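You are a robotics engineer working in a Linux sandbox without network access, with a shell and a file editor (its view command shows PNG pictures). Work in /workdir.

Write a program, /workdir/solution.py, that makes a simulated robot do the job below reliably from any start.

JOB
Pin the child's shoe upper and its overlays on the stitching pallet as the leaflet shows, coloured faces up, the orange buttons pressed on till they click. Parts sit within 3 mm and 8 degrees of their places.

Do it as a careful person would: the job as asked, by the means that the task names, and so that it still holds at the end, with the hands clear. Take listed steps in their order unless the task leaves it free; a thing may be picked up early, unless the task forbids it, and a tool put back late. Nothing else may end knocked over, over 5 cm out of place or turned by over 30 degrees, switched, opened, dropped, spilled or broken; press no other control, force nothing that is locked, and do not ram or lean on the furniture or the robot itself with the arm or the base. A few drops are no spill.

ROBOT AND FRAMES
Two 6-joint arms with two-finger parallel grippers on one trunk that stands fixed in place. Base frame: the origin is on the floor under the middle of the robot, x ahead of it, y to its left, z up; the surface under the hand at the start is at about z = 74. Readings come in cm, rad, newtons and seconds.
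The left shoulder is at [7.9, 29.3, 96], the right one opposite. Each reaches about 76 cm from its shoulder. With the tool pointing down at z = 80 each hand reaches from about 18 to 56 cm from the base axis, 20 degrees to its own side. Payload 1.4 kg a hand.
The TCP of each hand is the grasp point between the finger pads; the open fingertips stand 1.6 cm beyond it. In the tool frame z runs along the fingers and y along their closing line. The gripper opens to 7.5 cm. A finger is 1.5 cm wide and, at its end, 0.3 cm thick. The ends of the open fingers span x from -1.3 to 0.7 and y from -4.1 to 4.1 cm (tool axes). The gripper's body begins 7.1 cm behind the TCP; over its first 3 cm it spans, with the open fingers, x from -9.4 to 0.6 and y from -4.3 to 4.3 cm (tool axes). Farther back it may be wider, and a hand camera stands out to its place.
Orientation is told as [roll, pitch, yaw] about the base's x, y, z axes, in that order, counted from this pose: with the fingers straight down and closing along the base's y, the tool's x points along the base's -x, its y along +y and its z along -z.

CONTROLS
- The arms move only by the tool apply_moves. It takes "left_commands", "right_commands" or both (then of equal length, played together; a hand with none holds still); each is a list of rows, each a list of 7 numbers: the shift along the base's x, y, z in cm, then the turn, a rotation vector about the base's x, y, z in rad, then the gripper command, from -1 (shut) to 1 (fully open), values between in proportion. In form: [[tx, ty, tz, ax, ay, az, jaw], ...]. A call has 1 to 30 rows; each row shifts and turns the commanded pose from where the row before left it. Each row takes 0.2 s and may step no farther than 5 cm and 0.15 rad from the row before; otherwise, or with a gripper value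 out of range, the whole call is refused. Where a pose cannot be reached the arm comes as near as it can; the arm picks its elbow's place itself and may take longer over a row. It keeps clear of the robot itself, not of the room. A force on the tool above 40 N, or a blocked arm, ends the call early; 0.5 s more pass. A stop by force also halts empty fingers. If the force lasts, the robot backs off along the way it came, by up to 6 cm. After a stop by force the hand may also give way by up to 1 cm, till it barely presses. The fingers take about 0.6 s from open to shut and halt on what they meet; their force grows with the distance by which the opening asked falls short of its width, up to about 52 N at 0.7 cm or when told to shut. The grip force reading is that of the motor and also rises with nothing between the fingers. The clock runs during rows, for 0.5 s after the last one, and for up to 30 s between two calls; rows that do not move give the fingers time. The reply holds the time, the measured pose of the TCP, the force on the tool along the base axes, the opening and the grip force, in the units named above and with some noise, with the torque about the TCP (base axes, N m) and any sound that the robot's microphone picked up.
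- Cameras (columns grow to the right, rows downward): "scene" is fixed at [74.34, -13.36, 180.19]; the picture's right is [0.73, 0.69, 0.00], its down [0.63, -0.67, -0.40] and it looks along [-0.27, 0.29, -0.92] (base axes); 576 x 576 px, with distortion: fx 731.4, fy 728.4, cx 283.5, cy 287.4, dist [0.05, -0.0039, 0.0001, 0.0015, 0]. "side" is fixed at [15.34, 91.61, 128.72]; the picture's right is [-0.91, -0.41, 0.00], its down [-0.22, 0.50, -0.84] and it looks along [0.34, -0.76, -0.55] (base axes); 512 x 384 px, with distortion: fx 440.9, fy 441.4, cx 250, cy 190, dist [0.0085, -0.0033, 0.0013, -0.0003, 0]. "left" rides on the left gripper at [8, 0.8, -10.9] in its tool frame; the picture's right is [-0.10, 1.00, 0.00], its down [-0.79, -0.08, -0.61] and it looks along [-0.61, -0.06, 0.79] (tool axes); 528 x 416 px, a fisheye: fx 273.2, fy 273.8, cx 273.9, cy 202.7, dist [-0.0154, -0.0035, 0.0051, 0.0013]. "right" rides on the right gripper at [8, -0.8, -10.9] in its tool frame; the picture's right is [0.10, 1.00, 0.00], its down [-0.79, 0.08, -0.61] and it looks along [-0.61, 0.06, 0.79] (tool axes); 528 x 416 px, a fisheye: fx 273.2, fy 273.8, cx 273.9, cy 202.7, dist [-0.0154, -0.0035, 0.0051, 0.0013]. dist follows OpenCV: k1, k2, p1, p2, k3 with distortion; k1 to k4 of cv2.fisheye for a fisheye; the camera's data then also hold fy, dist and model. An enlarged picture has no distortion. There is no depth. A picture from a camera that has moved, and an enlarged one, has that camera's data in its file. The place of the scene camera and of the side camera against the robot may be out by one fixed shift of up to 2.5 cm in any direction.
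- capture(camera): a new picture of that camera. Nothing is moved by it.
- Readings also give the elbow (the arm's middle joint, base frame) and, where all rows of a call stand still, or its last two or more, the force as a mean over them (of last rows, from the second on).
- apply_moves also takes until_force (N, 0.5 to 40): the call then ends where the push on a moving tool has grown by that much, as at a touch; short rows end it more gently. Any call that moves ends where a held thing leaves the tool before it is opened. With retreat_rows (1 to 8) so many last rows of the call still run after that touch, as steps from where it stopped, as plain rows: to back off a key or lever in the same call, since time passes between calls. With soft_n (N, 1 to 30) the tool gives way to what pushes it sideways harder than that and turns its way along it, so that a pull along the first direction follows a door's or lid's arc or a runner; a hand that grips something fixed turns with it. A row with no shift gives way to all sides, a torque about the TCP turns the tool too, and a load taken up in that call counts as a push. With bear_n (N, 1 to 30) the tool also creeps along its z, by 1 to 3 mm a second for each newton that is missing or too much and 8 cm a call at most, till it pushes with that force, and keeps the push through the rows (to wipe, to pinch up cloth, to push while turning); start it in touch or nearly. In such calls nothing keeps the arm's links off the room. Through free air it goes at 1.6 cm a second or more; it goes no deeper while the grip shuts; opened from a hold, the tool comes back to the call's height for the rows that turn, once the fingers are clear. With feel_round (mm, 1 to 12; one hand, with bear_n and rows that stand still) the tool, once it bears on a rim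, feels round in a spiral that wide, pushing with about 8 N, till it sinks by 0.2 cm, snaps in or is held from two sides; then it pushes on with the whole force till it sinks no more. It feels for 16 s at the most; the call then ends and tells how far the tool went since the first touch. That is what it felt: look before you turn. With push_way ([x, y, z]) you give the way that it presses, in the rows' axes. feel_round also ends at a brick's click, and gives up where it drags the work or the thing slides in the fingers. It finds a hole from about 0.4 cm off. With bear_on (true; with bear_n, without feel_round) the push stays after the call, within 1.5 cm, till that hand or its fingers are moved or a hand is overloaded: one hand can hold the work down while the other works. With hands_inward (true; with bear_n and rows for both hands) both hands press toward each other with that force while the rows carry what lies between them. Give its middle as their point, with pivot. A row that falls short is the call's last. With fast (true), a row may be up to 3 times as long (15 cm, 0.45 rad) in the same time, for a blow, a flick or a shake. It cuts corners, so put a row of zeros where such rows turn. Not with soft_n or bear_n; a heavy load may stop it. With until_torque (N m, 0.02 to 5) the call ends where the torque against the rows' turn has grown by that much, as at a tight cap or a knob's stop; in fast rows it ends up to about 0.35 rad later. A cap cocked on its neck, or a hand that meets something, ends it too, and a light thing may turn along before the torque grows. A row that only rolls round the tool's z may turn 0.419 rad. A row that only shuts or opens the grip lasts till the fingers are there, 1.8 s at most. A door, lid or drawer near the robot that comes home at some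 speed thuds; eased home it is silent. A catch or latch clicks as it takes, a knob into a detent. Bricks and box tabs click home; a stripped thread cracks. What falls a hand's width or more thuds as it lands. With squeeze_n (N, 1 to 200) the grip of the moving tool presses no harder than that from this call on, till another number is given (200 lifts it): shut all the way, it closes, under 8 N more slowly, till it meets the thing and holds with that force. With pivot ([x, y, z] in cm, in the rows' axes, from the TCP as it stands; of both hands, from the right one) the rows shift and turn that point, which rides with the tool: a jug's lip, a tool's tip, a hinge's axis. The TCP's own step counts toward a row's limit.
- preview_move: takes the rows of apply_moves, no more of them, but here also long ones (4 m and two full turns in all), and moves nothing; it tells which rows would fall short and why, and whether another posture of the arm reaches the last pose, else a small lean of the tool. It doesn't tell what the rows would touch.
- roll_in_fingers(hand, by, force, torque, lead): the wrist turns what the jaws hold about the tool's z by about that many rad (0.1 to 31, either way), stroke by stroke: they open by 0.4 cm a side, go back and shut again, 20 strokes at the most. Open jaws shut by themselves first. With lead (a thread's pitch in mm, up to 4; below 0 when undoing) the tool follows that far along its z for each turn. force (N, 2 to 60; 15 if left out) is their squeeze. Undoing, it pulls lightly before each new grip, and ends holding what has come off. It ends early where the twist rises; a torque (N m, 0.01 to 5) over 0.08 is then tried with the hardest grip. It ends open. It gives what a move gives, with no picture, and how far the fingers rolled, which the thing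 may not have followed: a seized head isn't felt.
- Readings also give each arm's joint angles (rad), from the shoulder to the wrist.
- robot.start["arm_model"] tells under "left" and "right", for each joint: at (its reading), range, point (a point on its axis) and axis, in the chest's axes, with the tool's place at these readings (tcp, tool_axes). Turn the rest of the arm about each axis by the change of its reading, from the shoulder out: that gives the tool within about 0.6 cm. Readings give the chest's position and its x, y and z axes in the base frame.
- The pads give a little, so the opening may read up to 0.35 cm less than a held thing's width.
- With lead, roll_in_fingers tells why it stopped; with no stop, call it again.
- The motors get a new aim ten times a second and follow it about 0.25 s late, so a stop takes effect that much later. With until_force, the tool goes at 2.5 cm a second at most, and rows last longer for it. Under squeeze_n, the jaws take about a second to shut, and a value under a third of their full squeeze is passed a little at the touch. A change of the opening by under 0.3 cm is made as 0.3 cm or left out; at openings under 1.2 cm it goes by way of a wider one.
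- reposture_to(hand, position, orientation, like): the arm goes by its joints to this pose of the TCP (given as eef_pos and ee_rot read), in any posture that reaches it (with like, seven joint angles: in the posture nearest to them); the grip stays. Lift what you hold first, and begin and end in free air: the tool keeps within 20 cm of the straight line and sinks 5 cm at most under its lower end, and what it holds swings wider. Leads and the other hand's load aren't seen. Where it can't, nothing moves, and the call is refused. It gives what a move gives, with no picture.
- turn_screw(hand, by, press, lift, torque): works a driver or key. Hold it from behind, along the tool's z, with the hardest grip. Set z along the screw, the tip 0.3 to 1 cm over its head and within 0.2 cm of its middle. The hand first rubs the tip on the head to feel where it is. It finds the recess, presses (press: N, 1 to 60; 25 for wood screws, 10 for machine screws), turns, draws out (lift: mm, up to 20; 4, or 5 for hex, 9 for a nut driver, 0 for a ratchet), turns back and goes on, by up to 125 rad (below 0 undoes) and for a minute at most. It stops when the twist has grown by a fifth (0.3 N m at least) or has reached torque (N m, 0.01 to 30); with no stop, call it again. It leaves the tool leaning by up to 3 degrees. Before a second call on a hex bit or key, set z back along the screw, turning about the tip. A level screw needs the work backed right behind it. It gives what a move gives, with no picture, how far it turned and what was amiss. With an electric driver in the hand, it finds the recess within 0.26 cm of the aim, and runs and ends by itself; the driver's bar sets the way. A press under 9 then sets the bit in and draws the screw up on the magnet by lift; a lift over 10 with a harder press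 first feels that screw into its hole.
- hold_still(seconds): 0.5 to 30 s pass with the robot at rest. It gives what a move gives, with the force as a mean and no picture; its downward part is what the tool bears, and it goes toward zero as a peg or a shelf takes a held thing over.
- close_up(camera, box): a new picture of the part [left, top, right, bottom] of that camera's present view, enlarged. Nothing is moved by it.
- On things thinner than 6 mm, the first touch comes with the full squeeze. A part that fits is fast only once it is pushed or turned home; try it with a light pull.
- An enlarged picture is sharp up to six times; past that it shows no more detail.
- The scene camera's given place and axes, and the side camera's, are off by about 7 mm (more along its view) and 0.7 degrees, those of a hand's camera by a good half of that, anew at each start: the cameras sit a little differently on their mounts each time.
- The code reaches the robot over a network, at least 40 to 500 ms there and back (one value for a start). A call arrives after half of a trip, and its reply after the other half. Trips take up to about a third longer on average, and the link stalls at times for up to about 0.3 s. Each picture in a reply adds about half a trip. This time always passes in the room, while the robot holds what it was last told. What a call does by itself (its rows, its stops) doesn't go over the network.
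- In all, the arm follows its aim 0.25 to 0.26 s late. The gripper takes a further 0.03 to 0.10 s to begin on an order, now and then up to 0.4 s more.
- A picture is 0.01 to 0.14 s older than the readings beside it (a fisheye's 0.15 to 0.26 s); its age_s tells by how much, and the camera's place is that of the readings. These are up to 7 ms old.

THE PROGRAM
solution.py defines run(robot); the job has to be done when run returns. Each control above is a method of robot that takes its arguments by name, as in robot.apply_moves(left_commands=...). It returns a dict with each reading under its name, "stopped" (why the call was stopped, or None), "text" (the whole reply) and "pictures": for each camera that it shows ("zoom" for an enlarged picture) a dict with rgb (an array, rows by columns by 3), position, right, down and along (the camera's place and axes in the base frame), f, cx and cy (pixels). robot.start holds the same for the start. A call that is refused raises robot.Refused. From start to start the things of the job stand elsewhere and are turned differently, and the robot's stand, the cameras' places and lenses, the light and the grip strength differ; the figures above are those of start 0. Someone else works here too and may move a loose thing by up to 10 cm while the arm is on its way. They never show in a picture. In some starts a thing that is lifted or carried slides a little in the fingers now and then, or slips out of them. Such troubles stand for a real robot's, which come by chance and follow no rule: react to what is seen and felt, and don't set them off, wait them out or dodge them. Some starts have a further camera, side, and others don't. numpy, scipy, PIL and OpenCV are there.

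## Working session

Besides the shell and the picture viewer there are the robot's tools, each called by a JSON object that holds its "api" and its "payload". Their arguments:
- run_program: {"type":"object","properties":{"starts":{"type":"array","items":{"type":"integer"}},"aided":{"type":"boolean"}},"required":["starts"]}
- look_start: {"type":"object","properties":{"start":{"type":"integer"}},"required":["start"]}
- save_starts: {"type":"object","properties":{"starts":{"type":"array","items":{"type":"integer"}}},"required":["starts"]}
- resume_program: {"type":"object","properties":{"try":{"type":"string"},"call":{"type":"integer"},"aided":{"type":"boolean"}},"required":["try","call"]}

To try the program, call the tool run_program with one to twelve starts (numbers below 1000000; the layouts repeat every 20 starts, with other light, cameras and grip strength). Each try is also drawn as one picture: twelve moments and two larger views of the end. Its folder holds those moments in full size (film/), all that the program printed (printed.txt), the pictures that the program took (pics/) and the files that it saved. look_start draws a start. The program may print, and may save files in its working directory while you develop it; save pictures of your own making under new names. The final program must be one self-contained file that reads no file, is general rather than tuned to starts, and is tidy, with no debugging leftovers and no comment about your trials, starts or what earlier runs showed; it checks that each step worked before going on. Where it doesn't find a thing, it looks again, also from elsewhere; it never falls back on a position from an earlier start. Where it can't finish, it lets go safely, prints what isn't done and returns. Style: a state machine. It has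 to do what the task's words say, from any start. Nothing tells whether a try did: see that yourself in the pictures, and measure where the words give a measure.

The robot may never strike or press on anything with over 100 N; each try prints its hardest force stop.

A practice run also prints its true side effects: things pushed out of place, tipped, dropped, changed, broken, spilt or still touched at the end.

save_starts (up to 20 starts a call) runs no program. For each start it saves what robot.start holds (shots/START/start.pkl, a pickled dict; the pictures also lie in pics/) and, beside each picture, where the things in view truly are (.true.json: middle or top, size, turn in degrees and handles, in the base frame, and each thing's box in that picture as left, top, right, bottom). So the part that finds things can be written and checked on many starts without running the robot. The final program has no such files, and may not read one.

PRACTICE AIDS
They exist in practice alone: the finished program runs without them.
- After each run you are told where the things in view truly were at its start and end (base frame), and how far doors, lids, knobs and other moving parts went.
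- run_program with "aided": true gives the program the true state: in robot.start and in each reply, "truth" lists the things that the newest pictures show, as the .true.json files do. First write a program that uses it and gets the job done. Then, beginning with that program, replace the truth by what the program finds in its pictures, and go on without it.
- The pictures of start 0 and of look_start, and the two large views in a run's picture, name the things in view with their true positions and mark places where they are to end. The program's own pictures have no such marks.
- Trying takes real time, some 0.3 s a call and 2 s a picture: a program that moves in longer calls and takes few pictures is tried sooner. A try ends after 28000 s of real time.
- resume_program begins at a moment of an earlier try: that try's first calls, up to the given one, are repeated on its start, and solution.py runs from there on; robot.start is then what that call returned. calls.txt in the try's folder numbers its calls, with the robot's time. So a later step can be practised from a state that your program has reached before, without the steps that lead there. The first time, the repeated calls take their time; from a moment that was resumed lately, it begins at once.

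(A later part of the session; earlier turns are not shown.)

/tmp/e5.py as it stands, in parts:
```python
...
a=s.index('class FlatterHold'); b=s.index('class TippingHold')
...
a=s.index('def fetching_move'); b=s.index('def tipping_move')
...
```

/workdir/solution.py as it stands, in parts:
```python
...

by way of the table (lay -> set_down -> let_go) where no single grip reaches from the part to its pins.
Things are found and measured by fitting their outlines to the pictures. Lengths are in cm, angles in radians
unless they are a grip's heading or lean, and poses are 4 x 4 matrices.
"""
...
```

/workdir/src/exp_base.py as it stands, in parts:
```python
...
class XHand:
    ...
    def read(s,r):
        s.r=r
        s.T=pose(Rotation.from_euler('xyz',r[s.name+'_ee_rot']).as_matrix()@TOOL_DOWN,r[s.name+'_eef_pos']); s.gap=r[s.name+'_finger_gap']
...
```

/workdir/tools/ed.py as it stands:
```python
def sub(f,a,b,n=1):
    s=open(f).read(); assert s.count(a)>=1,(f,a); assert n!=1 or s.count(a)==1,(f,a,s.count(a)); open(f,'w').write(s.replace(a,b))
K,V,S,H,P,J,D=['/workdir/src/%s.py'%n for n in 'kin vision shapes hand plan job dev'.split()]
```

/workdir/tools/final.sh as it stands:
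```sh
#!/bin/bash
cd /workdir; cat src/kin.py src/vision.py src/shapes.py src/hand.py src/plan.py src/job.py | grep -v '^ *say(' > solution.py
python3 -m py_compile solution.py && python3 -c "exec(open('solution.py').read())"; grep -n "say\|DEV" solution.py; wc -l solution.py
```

```bash
cd /workdir; cat src/hand.py src/plan.py
```

```text
# ---------------------------------------------------------------- one arm with its gripper and camera

OPEN = 7.5
FINGER_CORNER = np.array([0.65, 0.0, 1.6])
FINGER_FACE = pose(np.array([[0.0, 0, 1], [1, 0, 0], [0, 1, 0]]), (0.65, 0, 0))
RUN_UP = np.array([0.012, 0.034, 0.034, -0.055, 0.012, 0.016])
SWING = np.array([0, 1, 0, -1, 0, 0])
BULK, BULK_RADII = np.array([(8.0, 0, -10.9), (0, 0, -9.0), (-9.4, 0, -9.0)]), np.array([2.9, 6.3, 6.3])
TRUNK_FRONT, TRUNK_SIDE = 15.7, 46.0


def finger_marks(gap):
    marks = []
    for line, step in (([(1.38, -2.7), (0.843, -1.38)], 0.1), ([(0.75, -1.1), (0.323, 1.4)], 0.1),
                       ([(0.2, 1.6), (0.08, 1.6)], 0.03)):
        line = np.array(line) + [gap / 2, 0]
        marks += [Edge(side, 0, 0, dark, step, 0.08, closed=False) for side in (line, (line * [-1, 1])[::-1])]
    return marks


def gripper_solids(gap):
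    """The gripper's body and convex slices of both fingers, as corners in the tool's frame."""
    z = np.array([1.6, 0.2, -1.2, -2.7, -4.2, -5.7, -7.2])
    outer = gap / 2 + np.interp(-z, [-1.6, 1.2, 2.7, 7.2], [0.3, 0.77, 1.38, 3.5])
    far = -0.55 - 0.9 * (1.6 - z)
    cuts = np.array([[(0.65, o, h), (0.65, gap / 2, h), (f, gap / 2, h)] for h, o, f in zip(z, outer, far)])
    body = np.array(list(itertools.product((0.6, -9.4), (-5.2, 5.2), (-6.0, -10.0))))
    return [body] + [np.vstack(cuts[k:k + 2]) * [1, side, 1] for k in range(len(z) - 1) for side in (-1, 1)]


class Blocked(Exception):
    """A move was stopped or fell short."""


class Hand(Camera):
    """Moves are given as true tool poses; the readings' tilt and shift and the joints' friction are allowed for."""

    def __init__(self, robot, side):
        super().__init__(robot, side)
        self.chain = Chain(robot.start["arm_model"][side], np.array(robot.start["chest position"]))
        self.clicked = False
        self.note(robot.start)
        self.aim, self.jaw, self.lags = self.read, 1.0, [np.zeros(6)]
        self.level, self.bias = np.eye(3), np.zeros(3)
        self.field = View(robot.start["pictures"][side])
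        self.mount = inverse(self.read) @ self.field.place
        for corners in gripper_solids(2.0):
            self.field.hide_solid(carry(inverse(self.mount), corners), 0.4)
        self.calibrated = self.anchored = False

    def note(self, reply):
        self.read = pose(Rotation.from_euler("xyz", reply[self.name + "_ee_rot"]).as_matrix() @ TOOL_DOWN,
                         reply[self.name + "_eef_pos"])
        self.gap, self.force = reply[self.name + "_finger_gap"], reply[self.name + "_force"]
        self.clicked |= any(sound in str(reply.get("heard")) for sound in ("snap", "click"))

    @property
    def tool(self):
        return pose(self.level @ self.read[:3, :3], self.read[:3, 3] - self.bias)

    @property
    def camera(self):
        return self.tool @ self.mount

    def as_read(self, T):
        T = T.copy()
        T[..., :3, :3] = self.level.T @ T[..., :3, :3]
        T[..., :3, 3] += self.bias
        return T

    def joints(self, T):
        return self.chain.solve(T)[0]

    def room(self, T):
        return self.chain.margin(self.as_read(T))

    def clearance(self, tools):
        """For each low tool pose, how far the hand and its camera stay from the trunk."""
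        x, y, _ = np.moveaxis(carry_all(self.as_read(tools), BULK), -1, 0)
        return (np.maximum(x - TRUNK_FRONT, np.abs(y) - TRUNK_SIDE) - BULK_RADII).min(axis=-1)

    # ---- moving

    def play(self, poses, **options):
        """Takes the commanded pose through `poses`, a row each; tells whether all were within reach."""
        rows = [[*map(float, b[:3, 3] - a[:3, 3]), *map(float, turn_vector(b[:3, :3] @ a[:3, :3].T)), self.jaw]
                for a, b in zip([self.aim] + poses, poses)]
        for first in range(0, len(rows), 30):
            reply = self.robot.apply_moves(**{self.name + "_commands": rows[first:first + 30]}, **options)
            self.note(reply)
            if reply["stopped"] or "out of reach" in reply["text"]:
                say("SHORT", [l for l in reply["text"].split("\n") if "out of reach" in l])
                self.aim = self.read
                if reply["stopped"] or np.linalg.norm((poses[-1] - self.read)[:3, 3]) > 2.0:
                    raise Blocked(reply["stopped"] or "the pose is out of reach")
                return False
        self.aim = poses[-1]
        return True

    def settle(self):
        """Waits till the arm has stopped swaying."""
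        for _ in range(5):
            before = self.read
            self.note(self.robot.hold_still(seconds=0.5))
            if np.linalg.norm((self.read - before)[:3, 3]) < 0.03:
                return

    def between(self, a, b, pace):
        """Poses from a to b that swing with the joints, at a steadily changing height."""
        qa, qb = self.joints(a), self.joints(b)
        length = np.linalg.norm(b[:3, 3] - a[:3, 3])
        for count in itertools.count(max(1, math.ceil(length / pace))):
            poses = [self.chain.tool(qa + (qb - qa) * k / count) for k in range(1, count)] + [b]
            for k, T in enumerate(poses[:-1], 1):
                T[2, 3] = a[2, 3] + (b[2, 3] - a[2, 3]) * k / count
            steps = [inverse(p) @ q for p, q in zip([a] + poses, poses)]
            if all(np.linalg.norm(s[:3, 3]) < 4.8 and np.linalg.norm(turn_vector(s[:3, :3])) < 0.14 for s in steps):
                return poses

    def through(self, stops, pace):
        return [T for a, b in zip([self.aim] + stops, stops) for T in self.between(a, b, pace)]

    def go(self, goal, via=(), pace=3.5):
        """A move through free air. It ends with the same short run-up every time, so that each joint
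        stops on the same side of its friction and of its play, and notes how far the joints then trail."""
        again = np.linalg.norm((goal - self.tool)[:3, 3]) < 2.0
        end = self.joints(self.as_read(goal)) + np.mean(self.lags, axis=0)
        run_up = [self.chain.tool(end - self.chain.signs * RUN_UP * part) for part in (1, 1, 0.65, 0.35, 0.15, 0.04, 0)]
        reached = self.play(self.through([self.as_read(T) for T in via] + run_up[:1], pace) + run_up[1:])
        self.settle()
        if reached:
            self.lags = (self.lags[-3:] if again else []) + [end - self.joints(self.read)]

    def steer(self, goal, points, within):
        """Repeats a move till the readings put these points of the tool's frame where the goal has them."""
        for again in range(5):
            self.go(goal)
            off = carry(self.tool, points) - carry(goal, points)
            say("  steer", off.mean(axis=0), "%.2f" % np.linalg.norm(off[:, :2], axis=1).max())
            if np.linalg.norm(off[:, :2], axis=1).max() < within * (1 + 0.2 * again) and np.abs(off[:, 2]).max() < 0.25:
                return

    def swing(self, height, pace):
        """Shifts the commanded pose up or down with the elbow at rest, so that its friction plays no part."""
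        q, way = self.joints(self.aim), self.chain.signs * SWING
        rate = (self.chain.tool(q + 0.01 * way) - self.chain.tool(q))[2, 3] / 0.01
        self.play(self.through([self.chain.tool(q + way * height / rate)], pace))
        self.settle()

    def sink(self, depth, pushes=1):
        """Goes on down from where `go` ended, into touch if need be."""
        goal = self.read[2, 3] - depth
        for _ in range(pushes):
            if self.read[2, 3] > goal + 0.15:
                self.swing(goal - self.read[2, 3], 0.25)

    def feel_down(self, depth):
        """Goes down in short steps till the tool stops following, by about `depth` at the most."""
        floor, before = self.read[2, 3] - depth, math.inf
        while floor + 0.1 < self.read[2, 3] < before - 0.2:
            before = self.read[2, 3]
            self.swing(-0.45, 0.25)

    def rise(self, height):
        goal = self.read[2, 3] + height
        for _ in range(3):
            if self.read[2, 3] < goal - 0.3:
                self.swing(goal + 0.5 - min(self.read[2, 3], self.aim[2, 3]), 0.8)

    def withdraw(self, distance):
        self.play(self.through([self.read @ pose(p=(0, 0, -distance))], 0.8))

    def travel(self, goal, height, pace=3.5):
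        """Up to `height`, across, and down to the goal."""
        here = self.tool
        far = apart(goal, here) > 2 or np.linalg.norm(turn_vector(goal[:3, :3] @ here[:3, :3].T)) > 0.3
        self.go(goal, [self.eased(raised(T, height - T[2, 3]), most=0.3) for T in (here, goal) if far and T[2, 3] < height - 0.5], pace)

    def eased(self, T, most=0.08):
        """The pose, leant outwards by no more than `most` radians if the arm falls short of it."""
        axis = unit(np.cross(T[:3, 3] - self.chain.base, UP))
        options = [turned_about(T, T[:3, 3], axis * angle) for angle in np.arange(0, most + 0.001, 0.005)]
        return options[np.argmax(np.minimum(self.room(np.array(options)), 0.35))]

    def open_to(self, gap, squeeze=None):
        self.jaw = float(np.clip(2 * gap / OPEN - 1, -1, 1))
        self.play([self.aim], **({"squeeze_n": squeeze} if squeeze else {}))

    # ---- looking

    def view(self, reply):
        view = super().view(reply)
        view.bare = view.copy()
        for corners in gripper_solids(self.gap):
            view.hide_solid(carry(inverse(self.mount), corners), 0.06 if self.calibrated else 0.5)
        return view

    def sees(self, tools, points):
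        """For each tool pose, how many of the points the camera has in sight beside nearly shut fingers."""
        return self.field.shows(self.field.project(carry_all(np.linalg.inv(tools @ self.mount), points)), 15).sum(axis=-1)

    def calibrate(self, wide):
        """Finds how the camera sits on the hand from the outline of the open fingers."""
        marks, guess = finger_marks(self.gap), inverse(self.mount) @ FINGER_FACE
        slack = [1.0, 1.0, 1.0, 0.002, 0.002, 0.002]
        fit = max((Fit([wide.bare], marks, guess @ pose(p=shift), slack, 0.7)
                   for shift in itertools.product((-0.8, 0, 0.8), (-0.8, 0.8), (-0.8, 0.8))), key=Fit.share)
        close = self.zoom(wide, carry(fit.pose, np.vstack([m.points for m in marks])))
        fit.refine([wide.bare, close.bare], 0.1)
        if fit.share() > 0.8:
            self.mount, self.calibrated = FINGER_FACE @ inverse(fit.pose), True

    def anchor(self, seen, place):
        """Corrects the readings by a level thing at a known place, which the camera sees at the pose `seen`.

        A large difference in plan is taken to mean that the thing has been moved.
        """
        self.level = turn(np.cross((self.camera @ seen)[:3, 2], UP)) @ self.level
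        twist = yaw_of(place @ inverse(self.camera @ seen))
        if not self.anchored and abs(twist) < 0.15:
            self.level = turn([0, 0, twist]) @ self.level
        off = (self.camera @ seen - place)[:3, 3]
        unmoved = np.linalg.norm(off[:2]) < 2.5 if self.anchored else np.linalg.norm((self.bias + off)[:2]) < 6.5
        self.bias = self.bias + off * (1 if unmoved else UP)
        self.anchored = True


# ---------------------------------------------------------------- choosing an arm, a grip and a way to the seat

def seat_between(first, second, z, turned=0.0):
    along = PINS[second] - PINS[first]
    return flat_pose(*(PINS[first] + along / 2), z, math.atan2(along[1], along[0]) + turned)


TABLE, LAYER = 74.0, VAMP.thick + PANEL.thick
STAGES = [(VAMP, [flat_pose(0, 0, VAMP.thick, 0)]),
          (TOE_CAP, [flat_pose(*PINS[0], LAYER, 0)]),
          (EYESTAY, [seat_between(3, 5, LAYER), seat_between(4, 6, LAYER)]),
          (PANEL, [seat_between(7, 9, LAYER, -math.pi / 2), seat_between(8, 10, LAYER, -math.pi / 2)]),
          (BUTTON, [flat_pose(*PINS[k], LAYER + BUTTON.thick, 0) for k in (0, 9, 10)])]
LEANS = {0: 0.0, 10: 0.1, 20: 0.4, 28: 1.0, 36: 2.5, 41: 6.0, 45: 14.0, 48: 22.0, 50: 28.0, 52: 34.0, 54: 40.0}
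TILT_ANGLES = np.repeat(np.arange(0, 0.41, 0.02), 24)[23:]
TILTS = np.array([pose(turn([angle * math.cos(k * math.pi / 12), angle * math.sin(k * math.pi / 12), 0]))
                  for k, angle in enumerate(TILT_ANGLES)])
TIPPING_LEANS, ASLANT = (-28, 40), 0.6
HOVER, REGRIP, NEVER = 6.0, 5.0, 1000.0


class Hold:
    """One way for one hand to pinch a kind of thing; `tool` is the tool's pose in the thing's frame.

    The finger tips go `dip` below the thing's top, and must not stand out below it by more than `overhang`.
    """

    def __init__(self, hand, kind, grip, flip, lean):
        middle, heading, self.width, cost = grip
        self.hand, self.kind, self.lean, self.cost = hand, kind, lean, cost + LEANS[lean]
        self.off_table = 15.0 * (grip in kind.tapered)
        self.dip, self.overhang = {VAMP: (0.56, 0.95), BUTTON: (0.9 if lean < 45 else 1.1, -0.1)}.get(kind, (0.4, 0.7))
        yaw = math.radians(heading - 90 + 180 * flip)
        R = tool_turn(yaw, math.radians(lean))
        ahead = np.interp(lean, [0, 10, 20, 30, 40], [0.75, 0.7, 0.65, 0.55, 0.4] if kind is BUTTON else [0.7, 0.65, 0.45, 0.25, 0.1])
        self.grip = flat_pose(*middle, -self.dip, yaw)
        self.tool = self.flat_tool = pose(R, carry(self.grip, (-ahead, 0, 0)) - R @ FINGER_CORNER)
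        self.fingers = carry(self.grip, [(x - ahead, side * (self.width / 2 + 0.8), 0) for x in (0, 0.7, 1.4) for side in (-1, 1)])

    def tips(self, tool):
        return carry(tool, FINGER_CORNER + np.outer([-0.5, 0.5], [0, self.width, 0]))

    def tilts(self, seats, tool):
        """For each seat, the least tilt of the held thing that brings it well within reach, and the tilt's angle.

        Only tilts are tried with which the holes get onto the pins before anything else touches down.
        """
        kind = self.kind
        low = np.vstack([kind.rims[1][::3], self.tips(tool) - 0.1 * UP])
        drop = carry_all(TILTS, kind.holes)[..., 2].max(axis=1) - carry_all(TILTS, low)[..., 2].min(axis=1)
        allowed = TILT_ANGLES < 0.05 if kind is BUTTON else (drop < self.overhang) | (TILT_ANGLES == 0)
        middle = kind.holes.mean(axis=0)
        tilts, angles = pose(p=middle) @ TILTS[allowed] @ pose(p=-middle), TILT_ANGLES[allowed]
        best = np.argmax(np.minimum(self.hand.room(seats[:, None] @ tilts @ tool), 1.0) - 3.0 * angles, axis=1)
        return tilts[best], angles[best]

    def strain(self, places):
        """For each place of the thing, a cost that grows as the arm nears its limits."""
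        tools = places @ self.tool
        room = np.minimum(self.hand.room(tools), self.hand.room(raised(tools, HOVER)) + 0.3)
        return np.where((room > 0.4) & (self.hand.clearance(tools) > 1.0), 4 / np.maximum(room, 0.4), NEVER)

    def pinning(self, seats, pallet):
        """For each seat, the cost of putting the thing on it."""
        tilts, angles = self.tilts(raised(seats, 1.0), self.tool)
        cost = self.cost + 1.5 * (self.strain(raised(seats, 1.0) @ tilts) + self.crowding(seats, pallet) + 15 * angles)
        if self.kind is BUTTON:
            cost += 1.0 * (self.lean == 0) + 12 / (1 + self.hand.sees(raised(seats, 1.0) @ self.tool, carry(pallet, PIN_TIPS.points))) ** 2
        return cost

    def crowding(self, places, pallet):
        """For each place, a cost for fingers that come down on a pin, on the pallet's edge or, on a taper, on the table,
        and for a camera that the thing's tilt brings near the table."""
        local = inverse(pallet) @ places
        fingers = carry_all(local, self.fingers)[..., :2]
        half = PALLET.outline.max()
        pin = np.linalg.norm(fingers[:, :, None] - PINS, axis=-1).min(axis=(1, 2)) < 0.9
        edge = (np.abs(local[:, :2, 3]).max(axis=1) > half) & (np.abs(fingers).max(axis=2).min(axis=1) < half + 0.4)
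        low = (carry_all(places @ self.tool, BULK[:1])[:, 0, 2] < TABLE + 4) & (self.lean < 45)
        return 8.0 * (pin | edge) + 30.0 * low + self.off_table * (places[:, 2, 3] < TABLE + self.kind.thick + 0.7)

    def encloses_pin(self, place, pallet):
        """Whether the fingers would meet a pin if they shut all the way at this place."""
        pins = carry(inverse(levelled(place) @ self.grip) @ pallet, PIN_TIPS.points)
        return np.any(np.all(np.abs(pins[:, :2]) < (1.3, self.width / 2 + 1.2), axis=1))

    def aslant(self, side, table, spots):
        """The best tool pose from which the thing, held on edge with its face to this side, falls on its back on a spot."""
        roll = pose(turn([side * ASLANT, 0, 0]), (0, side * self.width / 2, 0.3))
        tools = spots @ self.grip @ roll @ inverse(self.grip) @ self.flat_tool
        costs = self.strain(tools @ inverse(self.tool)) + self.strain(spots @ self.flat_tool @ inverse(self.tool)).clip(0, 8)
        costs += 6 / np.clip(table.room(carry_all(spots, self.kind.rims[0])), 0.1, 3) + 3.0 * (table.room(carry_all(tools, BULK[1:2])) < 1)
        return tools[np.argmin(costs)] if np.min(costs, initial=NEVER) < NEVER else None

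    def landing(self, places):
        """For each place, where the middles of the two open fingers come down."""
        return carry_all(places, self.fingers[2:4])[..., :2]

    def taking(self, places, pallet, bumps):
        """For each place, the cost of taking the thing there; `bumps` are landings at which a finger has met something.

        Beside the low edge of a tilted thing a finger meets what the thing lies on.
        """
        buried = carry_all(places, self.kind.rims[1])[..., 2].min(axis=1) - carry_all(places, self.fingers)[..., 2].min(axis=1)
        gaps = [np.linalg.norm(self.landing(places)[:, :, None] - bump, axis=-1).min(axis=(1, 2)) for bump in bumps]
        blocked = 14 * sum(np.exp(-(gap / 2.5) ** 2) for gap in gaps) + 50 * np.clip(buried - 0.25, 0, 0.3)
        return self.cost + self.strain(places) + self.crowding(places, pallet) + blocked


class LevelHold(Hold):
    """The same pinch as `hold`, but with level fingers on a thing that lies tilted at `place`."""

    def __init__(self, hold, place):
        vars(self).update(vars(hold))
        level = levelled(place) @ hold.tool
        edges = hold.tips(raised(hold.tool, hold.dip))
        heights = carry(place, edges)[:, 2]
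        self.dip += np.ptp(heights)
        shift = (carry(place, edges) - carry(levelled(place), edges)).mean(axis=0) - UP * np.ptp(heights) / 2
        self.tool = inverse(place) @ shifted(level, shift)


class TippingHold(Hold):
    """A pinch across a fallen button at `place`, at one end of the range over which the fingers can lean."""

    def __init__(self, hand, place, heading, lean):
        self.hand, self.kind, self.lean, self.width, self.dip, self.cost, self.off_table = hand, BUTTON, lean, 2.0, 1.5, 0.0, 0.0
        self.depth = 1.15 if tilt_of(place) < 2.3 else 1.55
        middle = carry(place, BUTTON.middle)
        self.tool = inverse(place) @ self.round(flat_pose(*middle, heading), lean)
        self.fingers = carry(inverse(place) @ flat_pose(*middle, heading), list(itertools.product((-0.7, 0, 0.7), (-1.8, 1.8), (0,))))

    def round(self, middles, lean):
        """The tool's poses at this lean, for level poses that have the button's middle as their origin."""
        return middles @ pose(tool_turn(0, math.radians(lean))) @ pose(p=(-0.05, 0, -self.depth))


def holds_of(hands, kind):
    return [Hold(hand, kind, grip, flip, lean) for hand in hands for grip in kind.grips for flip in (0, 1) for lean in LEANS
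            if lean < 45 or kind is BUTTON]


Move = collections.namedtuple("Move", "cost place hold goal seat")


def cheapest_move(kind, holds, places, seats, pallet, bumps, spots=(), awkward=0.0, barred=None):
    """The next move of one of the things at `places`: onto a seat or, where a new grip is needed, to one of the spots.

    `awkward` has a further cost for each hold at each spot. With `barred`, a further cost for taking the thing
    by each hold, the move has to end on a spot.
    """
    own = np.array([hold.cost + hold.off_table for hold in holds])
    take = np.array([hold.taking(np.array(places), pallet, bumps) for hold in holds])
    if not len(spots):
        spots, awkward = np.array(places[:1]), NEVER
    rest = np.array([hold.strain(spots) for hold in holds]) + awkward
    moves = {}
    for j, seat in enumerate(seats):
        goals = np.array(kind.alike(pallet @ seat))
        pin = np.array([hold.pinning(goals, pallet) for hold in holds])
        onward = pin.min(axis=1)
        for _ in range(2):
            put = rest + REGRIP + ((own + onward)[:, None] + rest).min(axis=0)
            onward = np.minimum(onward, put.min(axis=1))
        if barred is not None:
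            pin, onward = pin + math.inf, put.min(axis=1) + barred
        for i, place in enumerate(places):
            h = np.argmin(take[:, i] + onward)
            goal, to = (goals[np.argmin(pin[h])], seat) if pin[h].min() <= put[h].min() else (spots[np.argmin(put[h])], None)
            moves[i, j] = Move(min(take[h, i] + onward[h], NEVER), place, holds[h], goal, to)
    pairings = ([moves[pair] for pair in enumerate(order)] for order in itertools.permutations(range(len(seats)), len(places)))
    return min(min(pairings, key=lambda pairing: sum(move.cost for move in pairing)), key=lambda move: move.cost)


def fetching_move(kind, holds, place, seats, pallet, *task):
    """The move that takes a tilted thing with level fingers and lays it flat on the table."""
    barred = np.array([NEVER * hold.encloses_pin(place, pallet) for hold in holds])
    move = cheapest_move(kind, holds, [levelled(place)], seats, pallet, *task, barred=barred)
    hold = LevelHold(move.hold, place)
    goal = move.goal @ move.hold.tool @ inverse(hold.tool)
    return Move(move.cost, place, hold, raised(goal, TABLE - carry(goal, kind.rims[1])[:, 2].min()), None)


def tipping_move(hands, place, pallet, bumps, table, spots):
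    """The move that takes a fallen button at one lean of the fingers and puts it down at another, so that it topples.

    A button that is upside down, or that can only be taken the wrong way round, needs further such moves.
    """
    axis, moves = place[:3, 2], []
    headings = math.atan2(axis[1], axis[0]) + np.arange(0, 6.2, math.pi if tilt_of(place) < 2.3 else math.pi / 6)
    middles = raised(spots, 1.05 - BUTTON.thick)
    for hand, heading, (first, last) in itertools.product(hands, headings, itertools.permutations(TIPPING_LEANS)):
        hold = TippingHold(hand, place, heading, first)
        goals = hold.round(middles, last) @ inverse(hold.tool)
        ends = hold.strain(goals) + hold.strain(hold.round(middles, first) @ inverse(hold.tool)).clip(0, 8) + 8.0 * (goals[:, 2, 2] < 0.5)
        ends += 6 / np.clip(table.room(spots[:, None, :3, 3]), 0.1, 4) + 3.0 * (table.room(carry_all(goals @ hold.tool, BULK[:1])) < 1)
        if len(goals):
            moves.append(Move(hold.taking(place[None], pallet, bumps)[0] + ends.min(), place, hold, goals[np.argmin(ends)], None))
    return min(moves, key=lambda move: move.cost, default=Move(NEVER, place, None, None, None))
```

```bash
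cd /workdir; python3 - <<'E'
import sys; sys.path.insert(0,'tools')
from ed import *
sub(K,"""by way of the table (lay -> set_down -> let_go) where no single grip reaches from the part to its pins.
""","""by way of the table (lay -> set_down -> let_go) where no single grip reaches from the part to its pins.
A part that slips out is looked for anew; one that has fallen over is first set right (lay, lay_over).
""")
E
tools/final.sh
python3 - <<'E'
import ast,re,collections
src=open('/workdir/solution.py').read()
t=ast.parse(src)
words=collections.Counter(re.findall(r'[A-Za-z_]\w*',src))
defs=set()
for n in ast.walk(t):
    if isinstance(n,(ast.FunctionDef,ast.ClassDef)): defs.add(n.name)
    if isinstance(n,ast.Name) and isinstance(n.ctx,ast.Store): defs.add(n.id)
    if isinstance(n,ast.Attribute) and isinstance(n.ctx,ast.Store): defs.add(n.attr)
    if isinstance(n,ast.alias): defs.add(n.asname or n.name)
print('once:',[d for d in defs if words[d]==1])
for f in ast.walk(t):
    if isinstance(f,ast.FunctionDef):
        st={n.id for n in ast.walk(f) if isinstance(n,ast.Name) and isinstance(n.ctx,ast.Store)}|{a.arg for a in f.args.args}
        ld={n.id for n in ast.walk(f) if isinstance(n,ast.Name) and isinstance(n.ctx,ast.Load)}
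        u=st-ld-{'_','self'}
        if u: print(f.name,u)
E
grep -n "#" solution.py | grep -v "# ----" ; grep -n "open(\|pickle\|truth" solution.py; cp solution.py final_030.py
```

```text
758:    Seen aslant, a standing button and a fallen one have much the same outline, so the `expected` places have a say.
1814 solution.py
once: []
665:# A thing's frame lies in its top face. The toe of the pallet, the vamp and the toe cap points along -y.
1242:BENCH, BENCH_SPAN = (47.0, 10.0), (28.0, 50.0)  # the middle and half the size of the area that is searched
1243:KIT_RADIUS = 44.0  # things farther from the pallet belong to other work
1244:TOP = {VAMP: 2.1, TOE_CAP: 1.85, EYESTAY: 1.85, PANEL: 1.85, BUTTON: 1.33}  # above the table, as laid out
1245:LYING = [0.7, 0.7, 0.7, 0.035, 0.035, 0.1]  # slacks of a fit: a level part, a tilted one, one in the scene picture
1248:NUDGES = [(0.0, 0.0), (0.0, 0.0), (-0.14, 0.0), (0.14, 0.0), (0.0, 0.13), (0.0, -0.13)]  # aims at the pins, in turn
1249:ROUNDS = 28  # of looking and planning, for one part
1250:HARDEST_PRESS = 18.0  # newtons, on a button
1251:SAG = 0.13  # how far the soft arm sinks while the fingers shut
```

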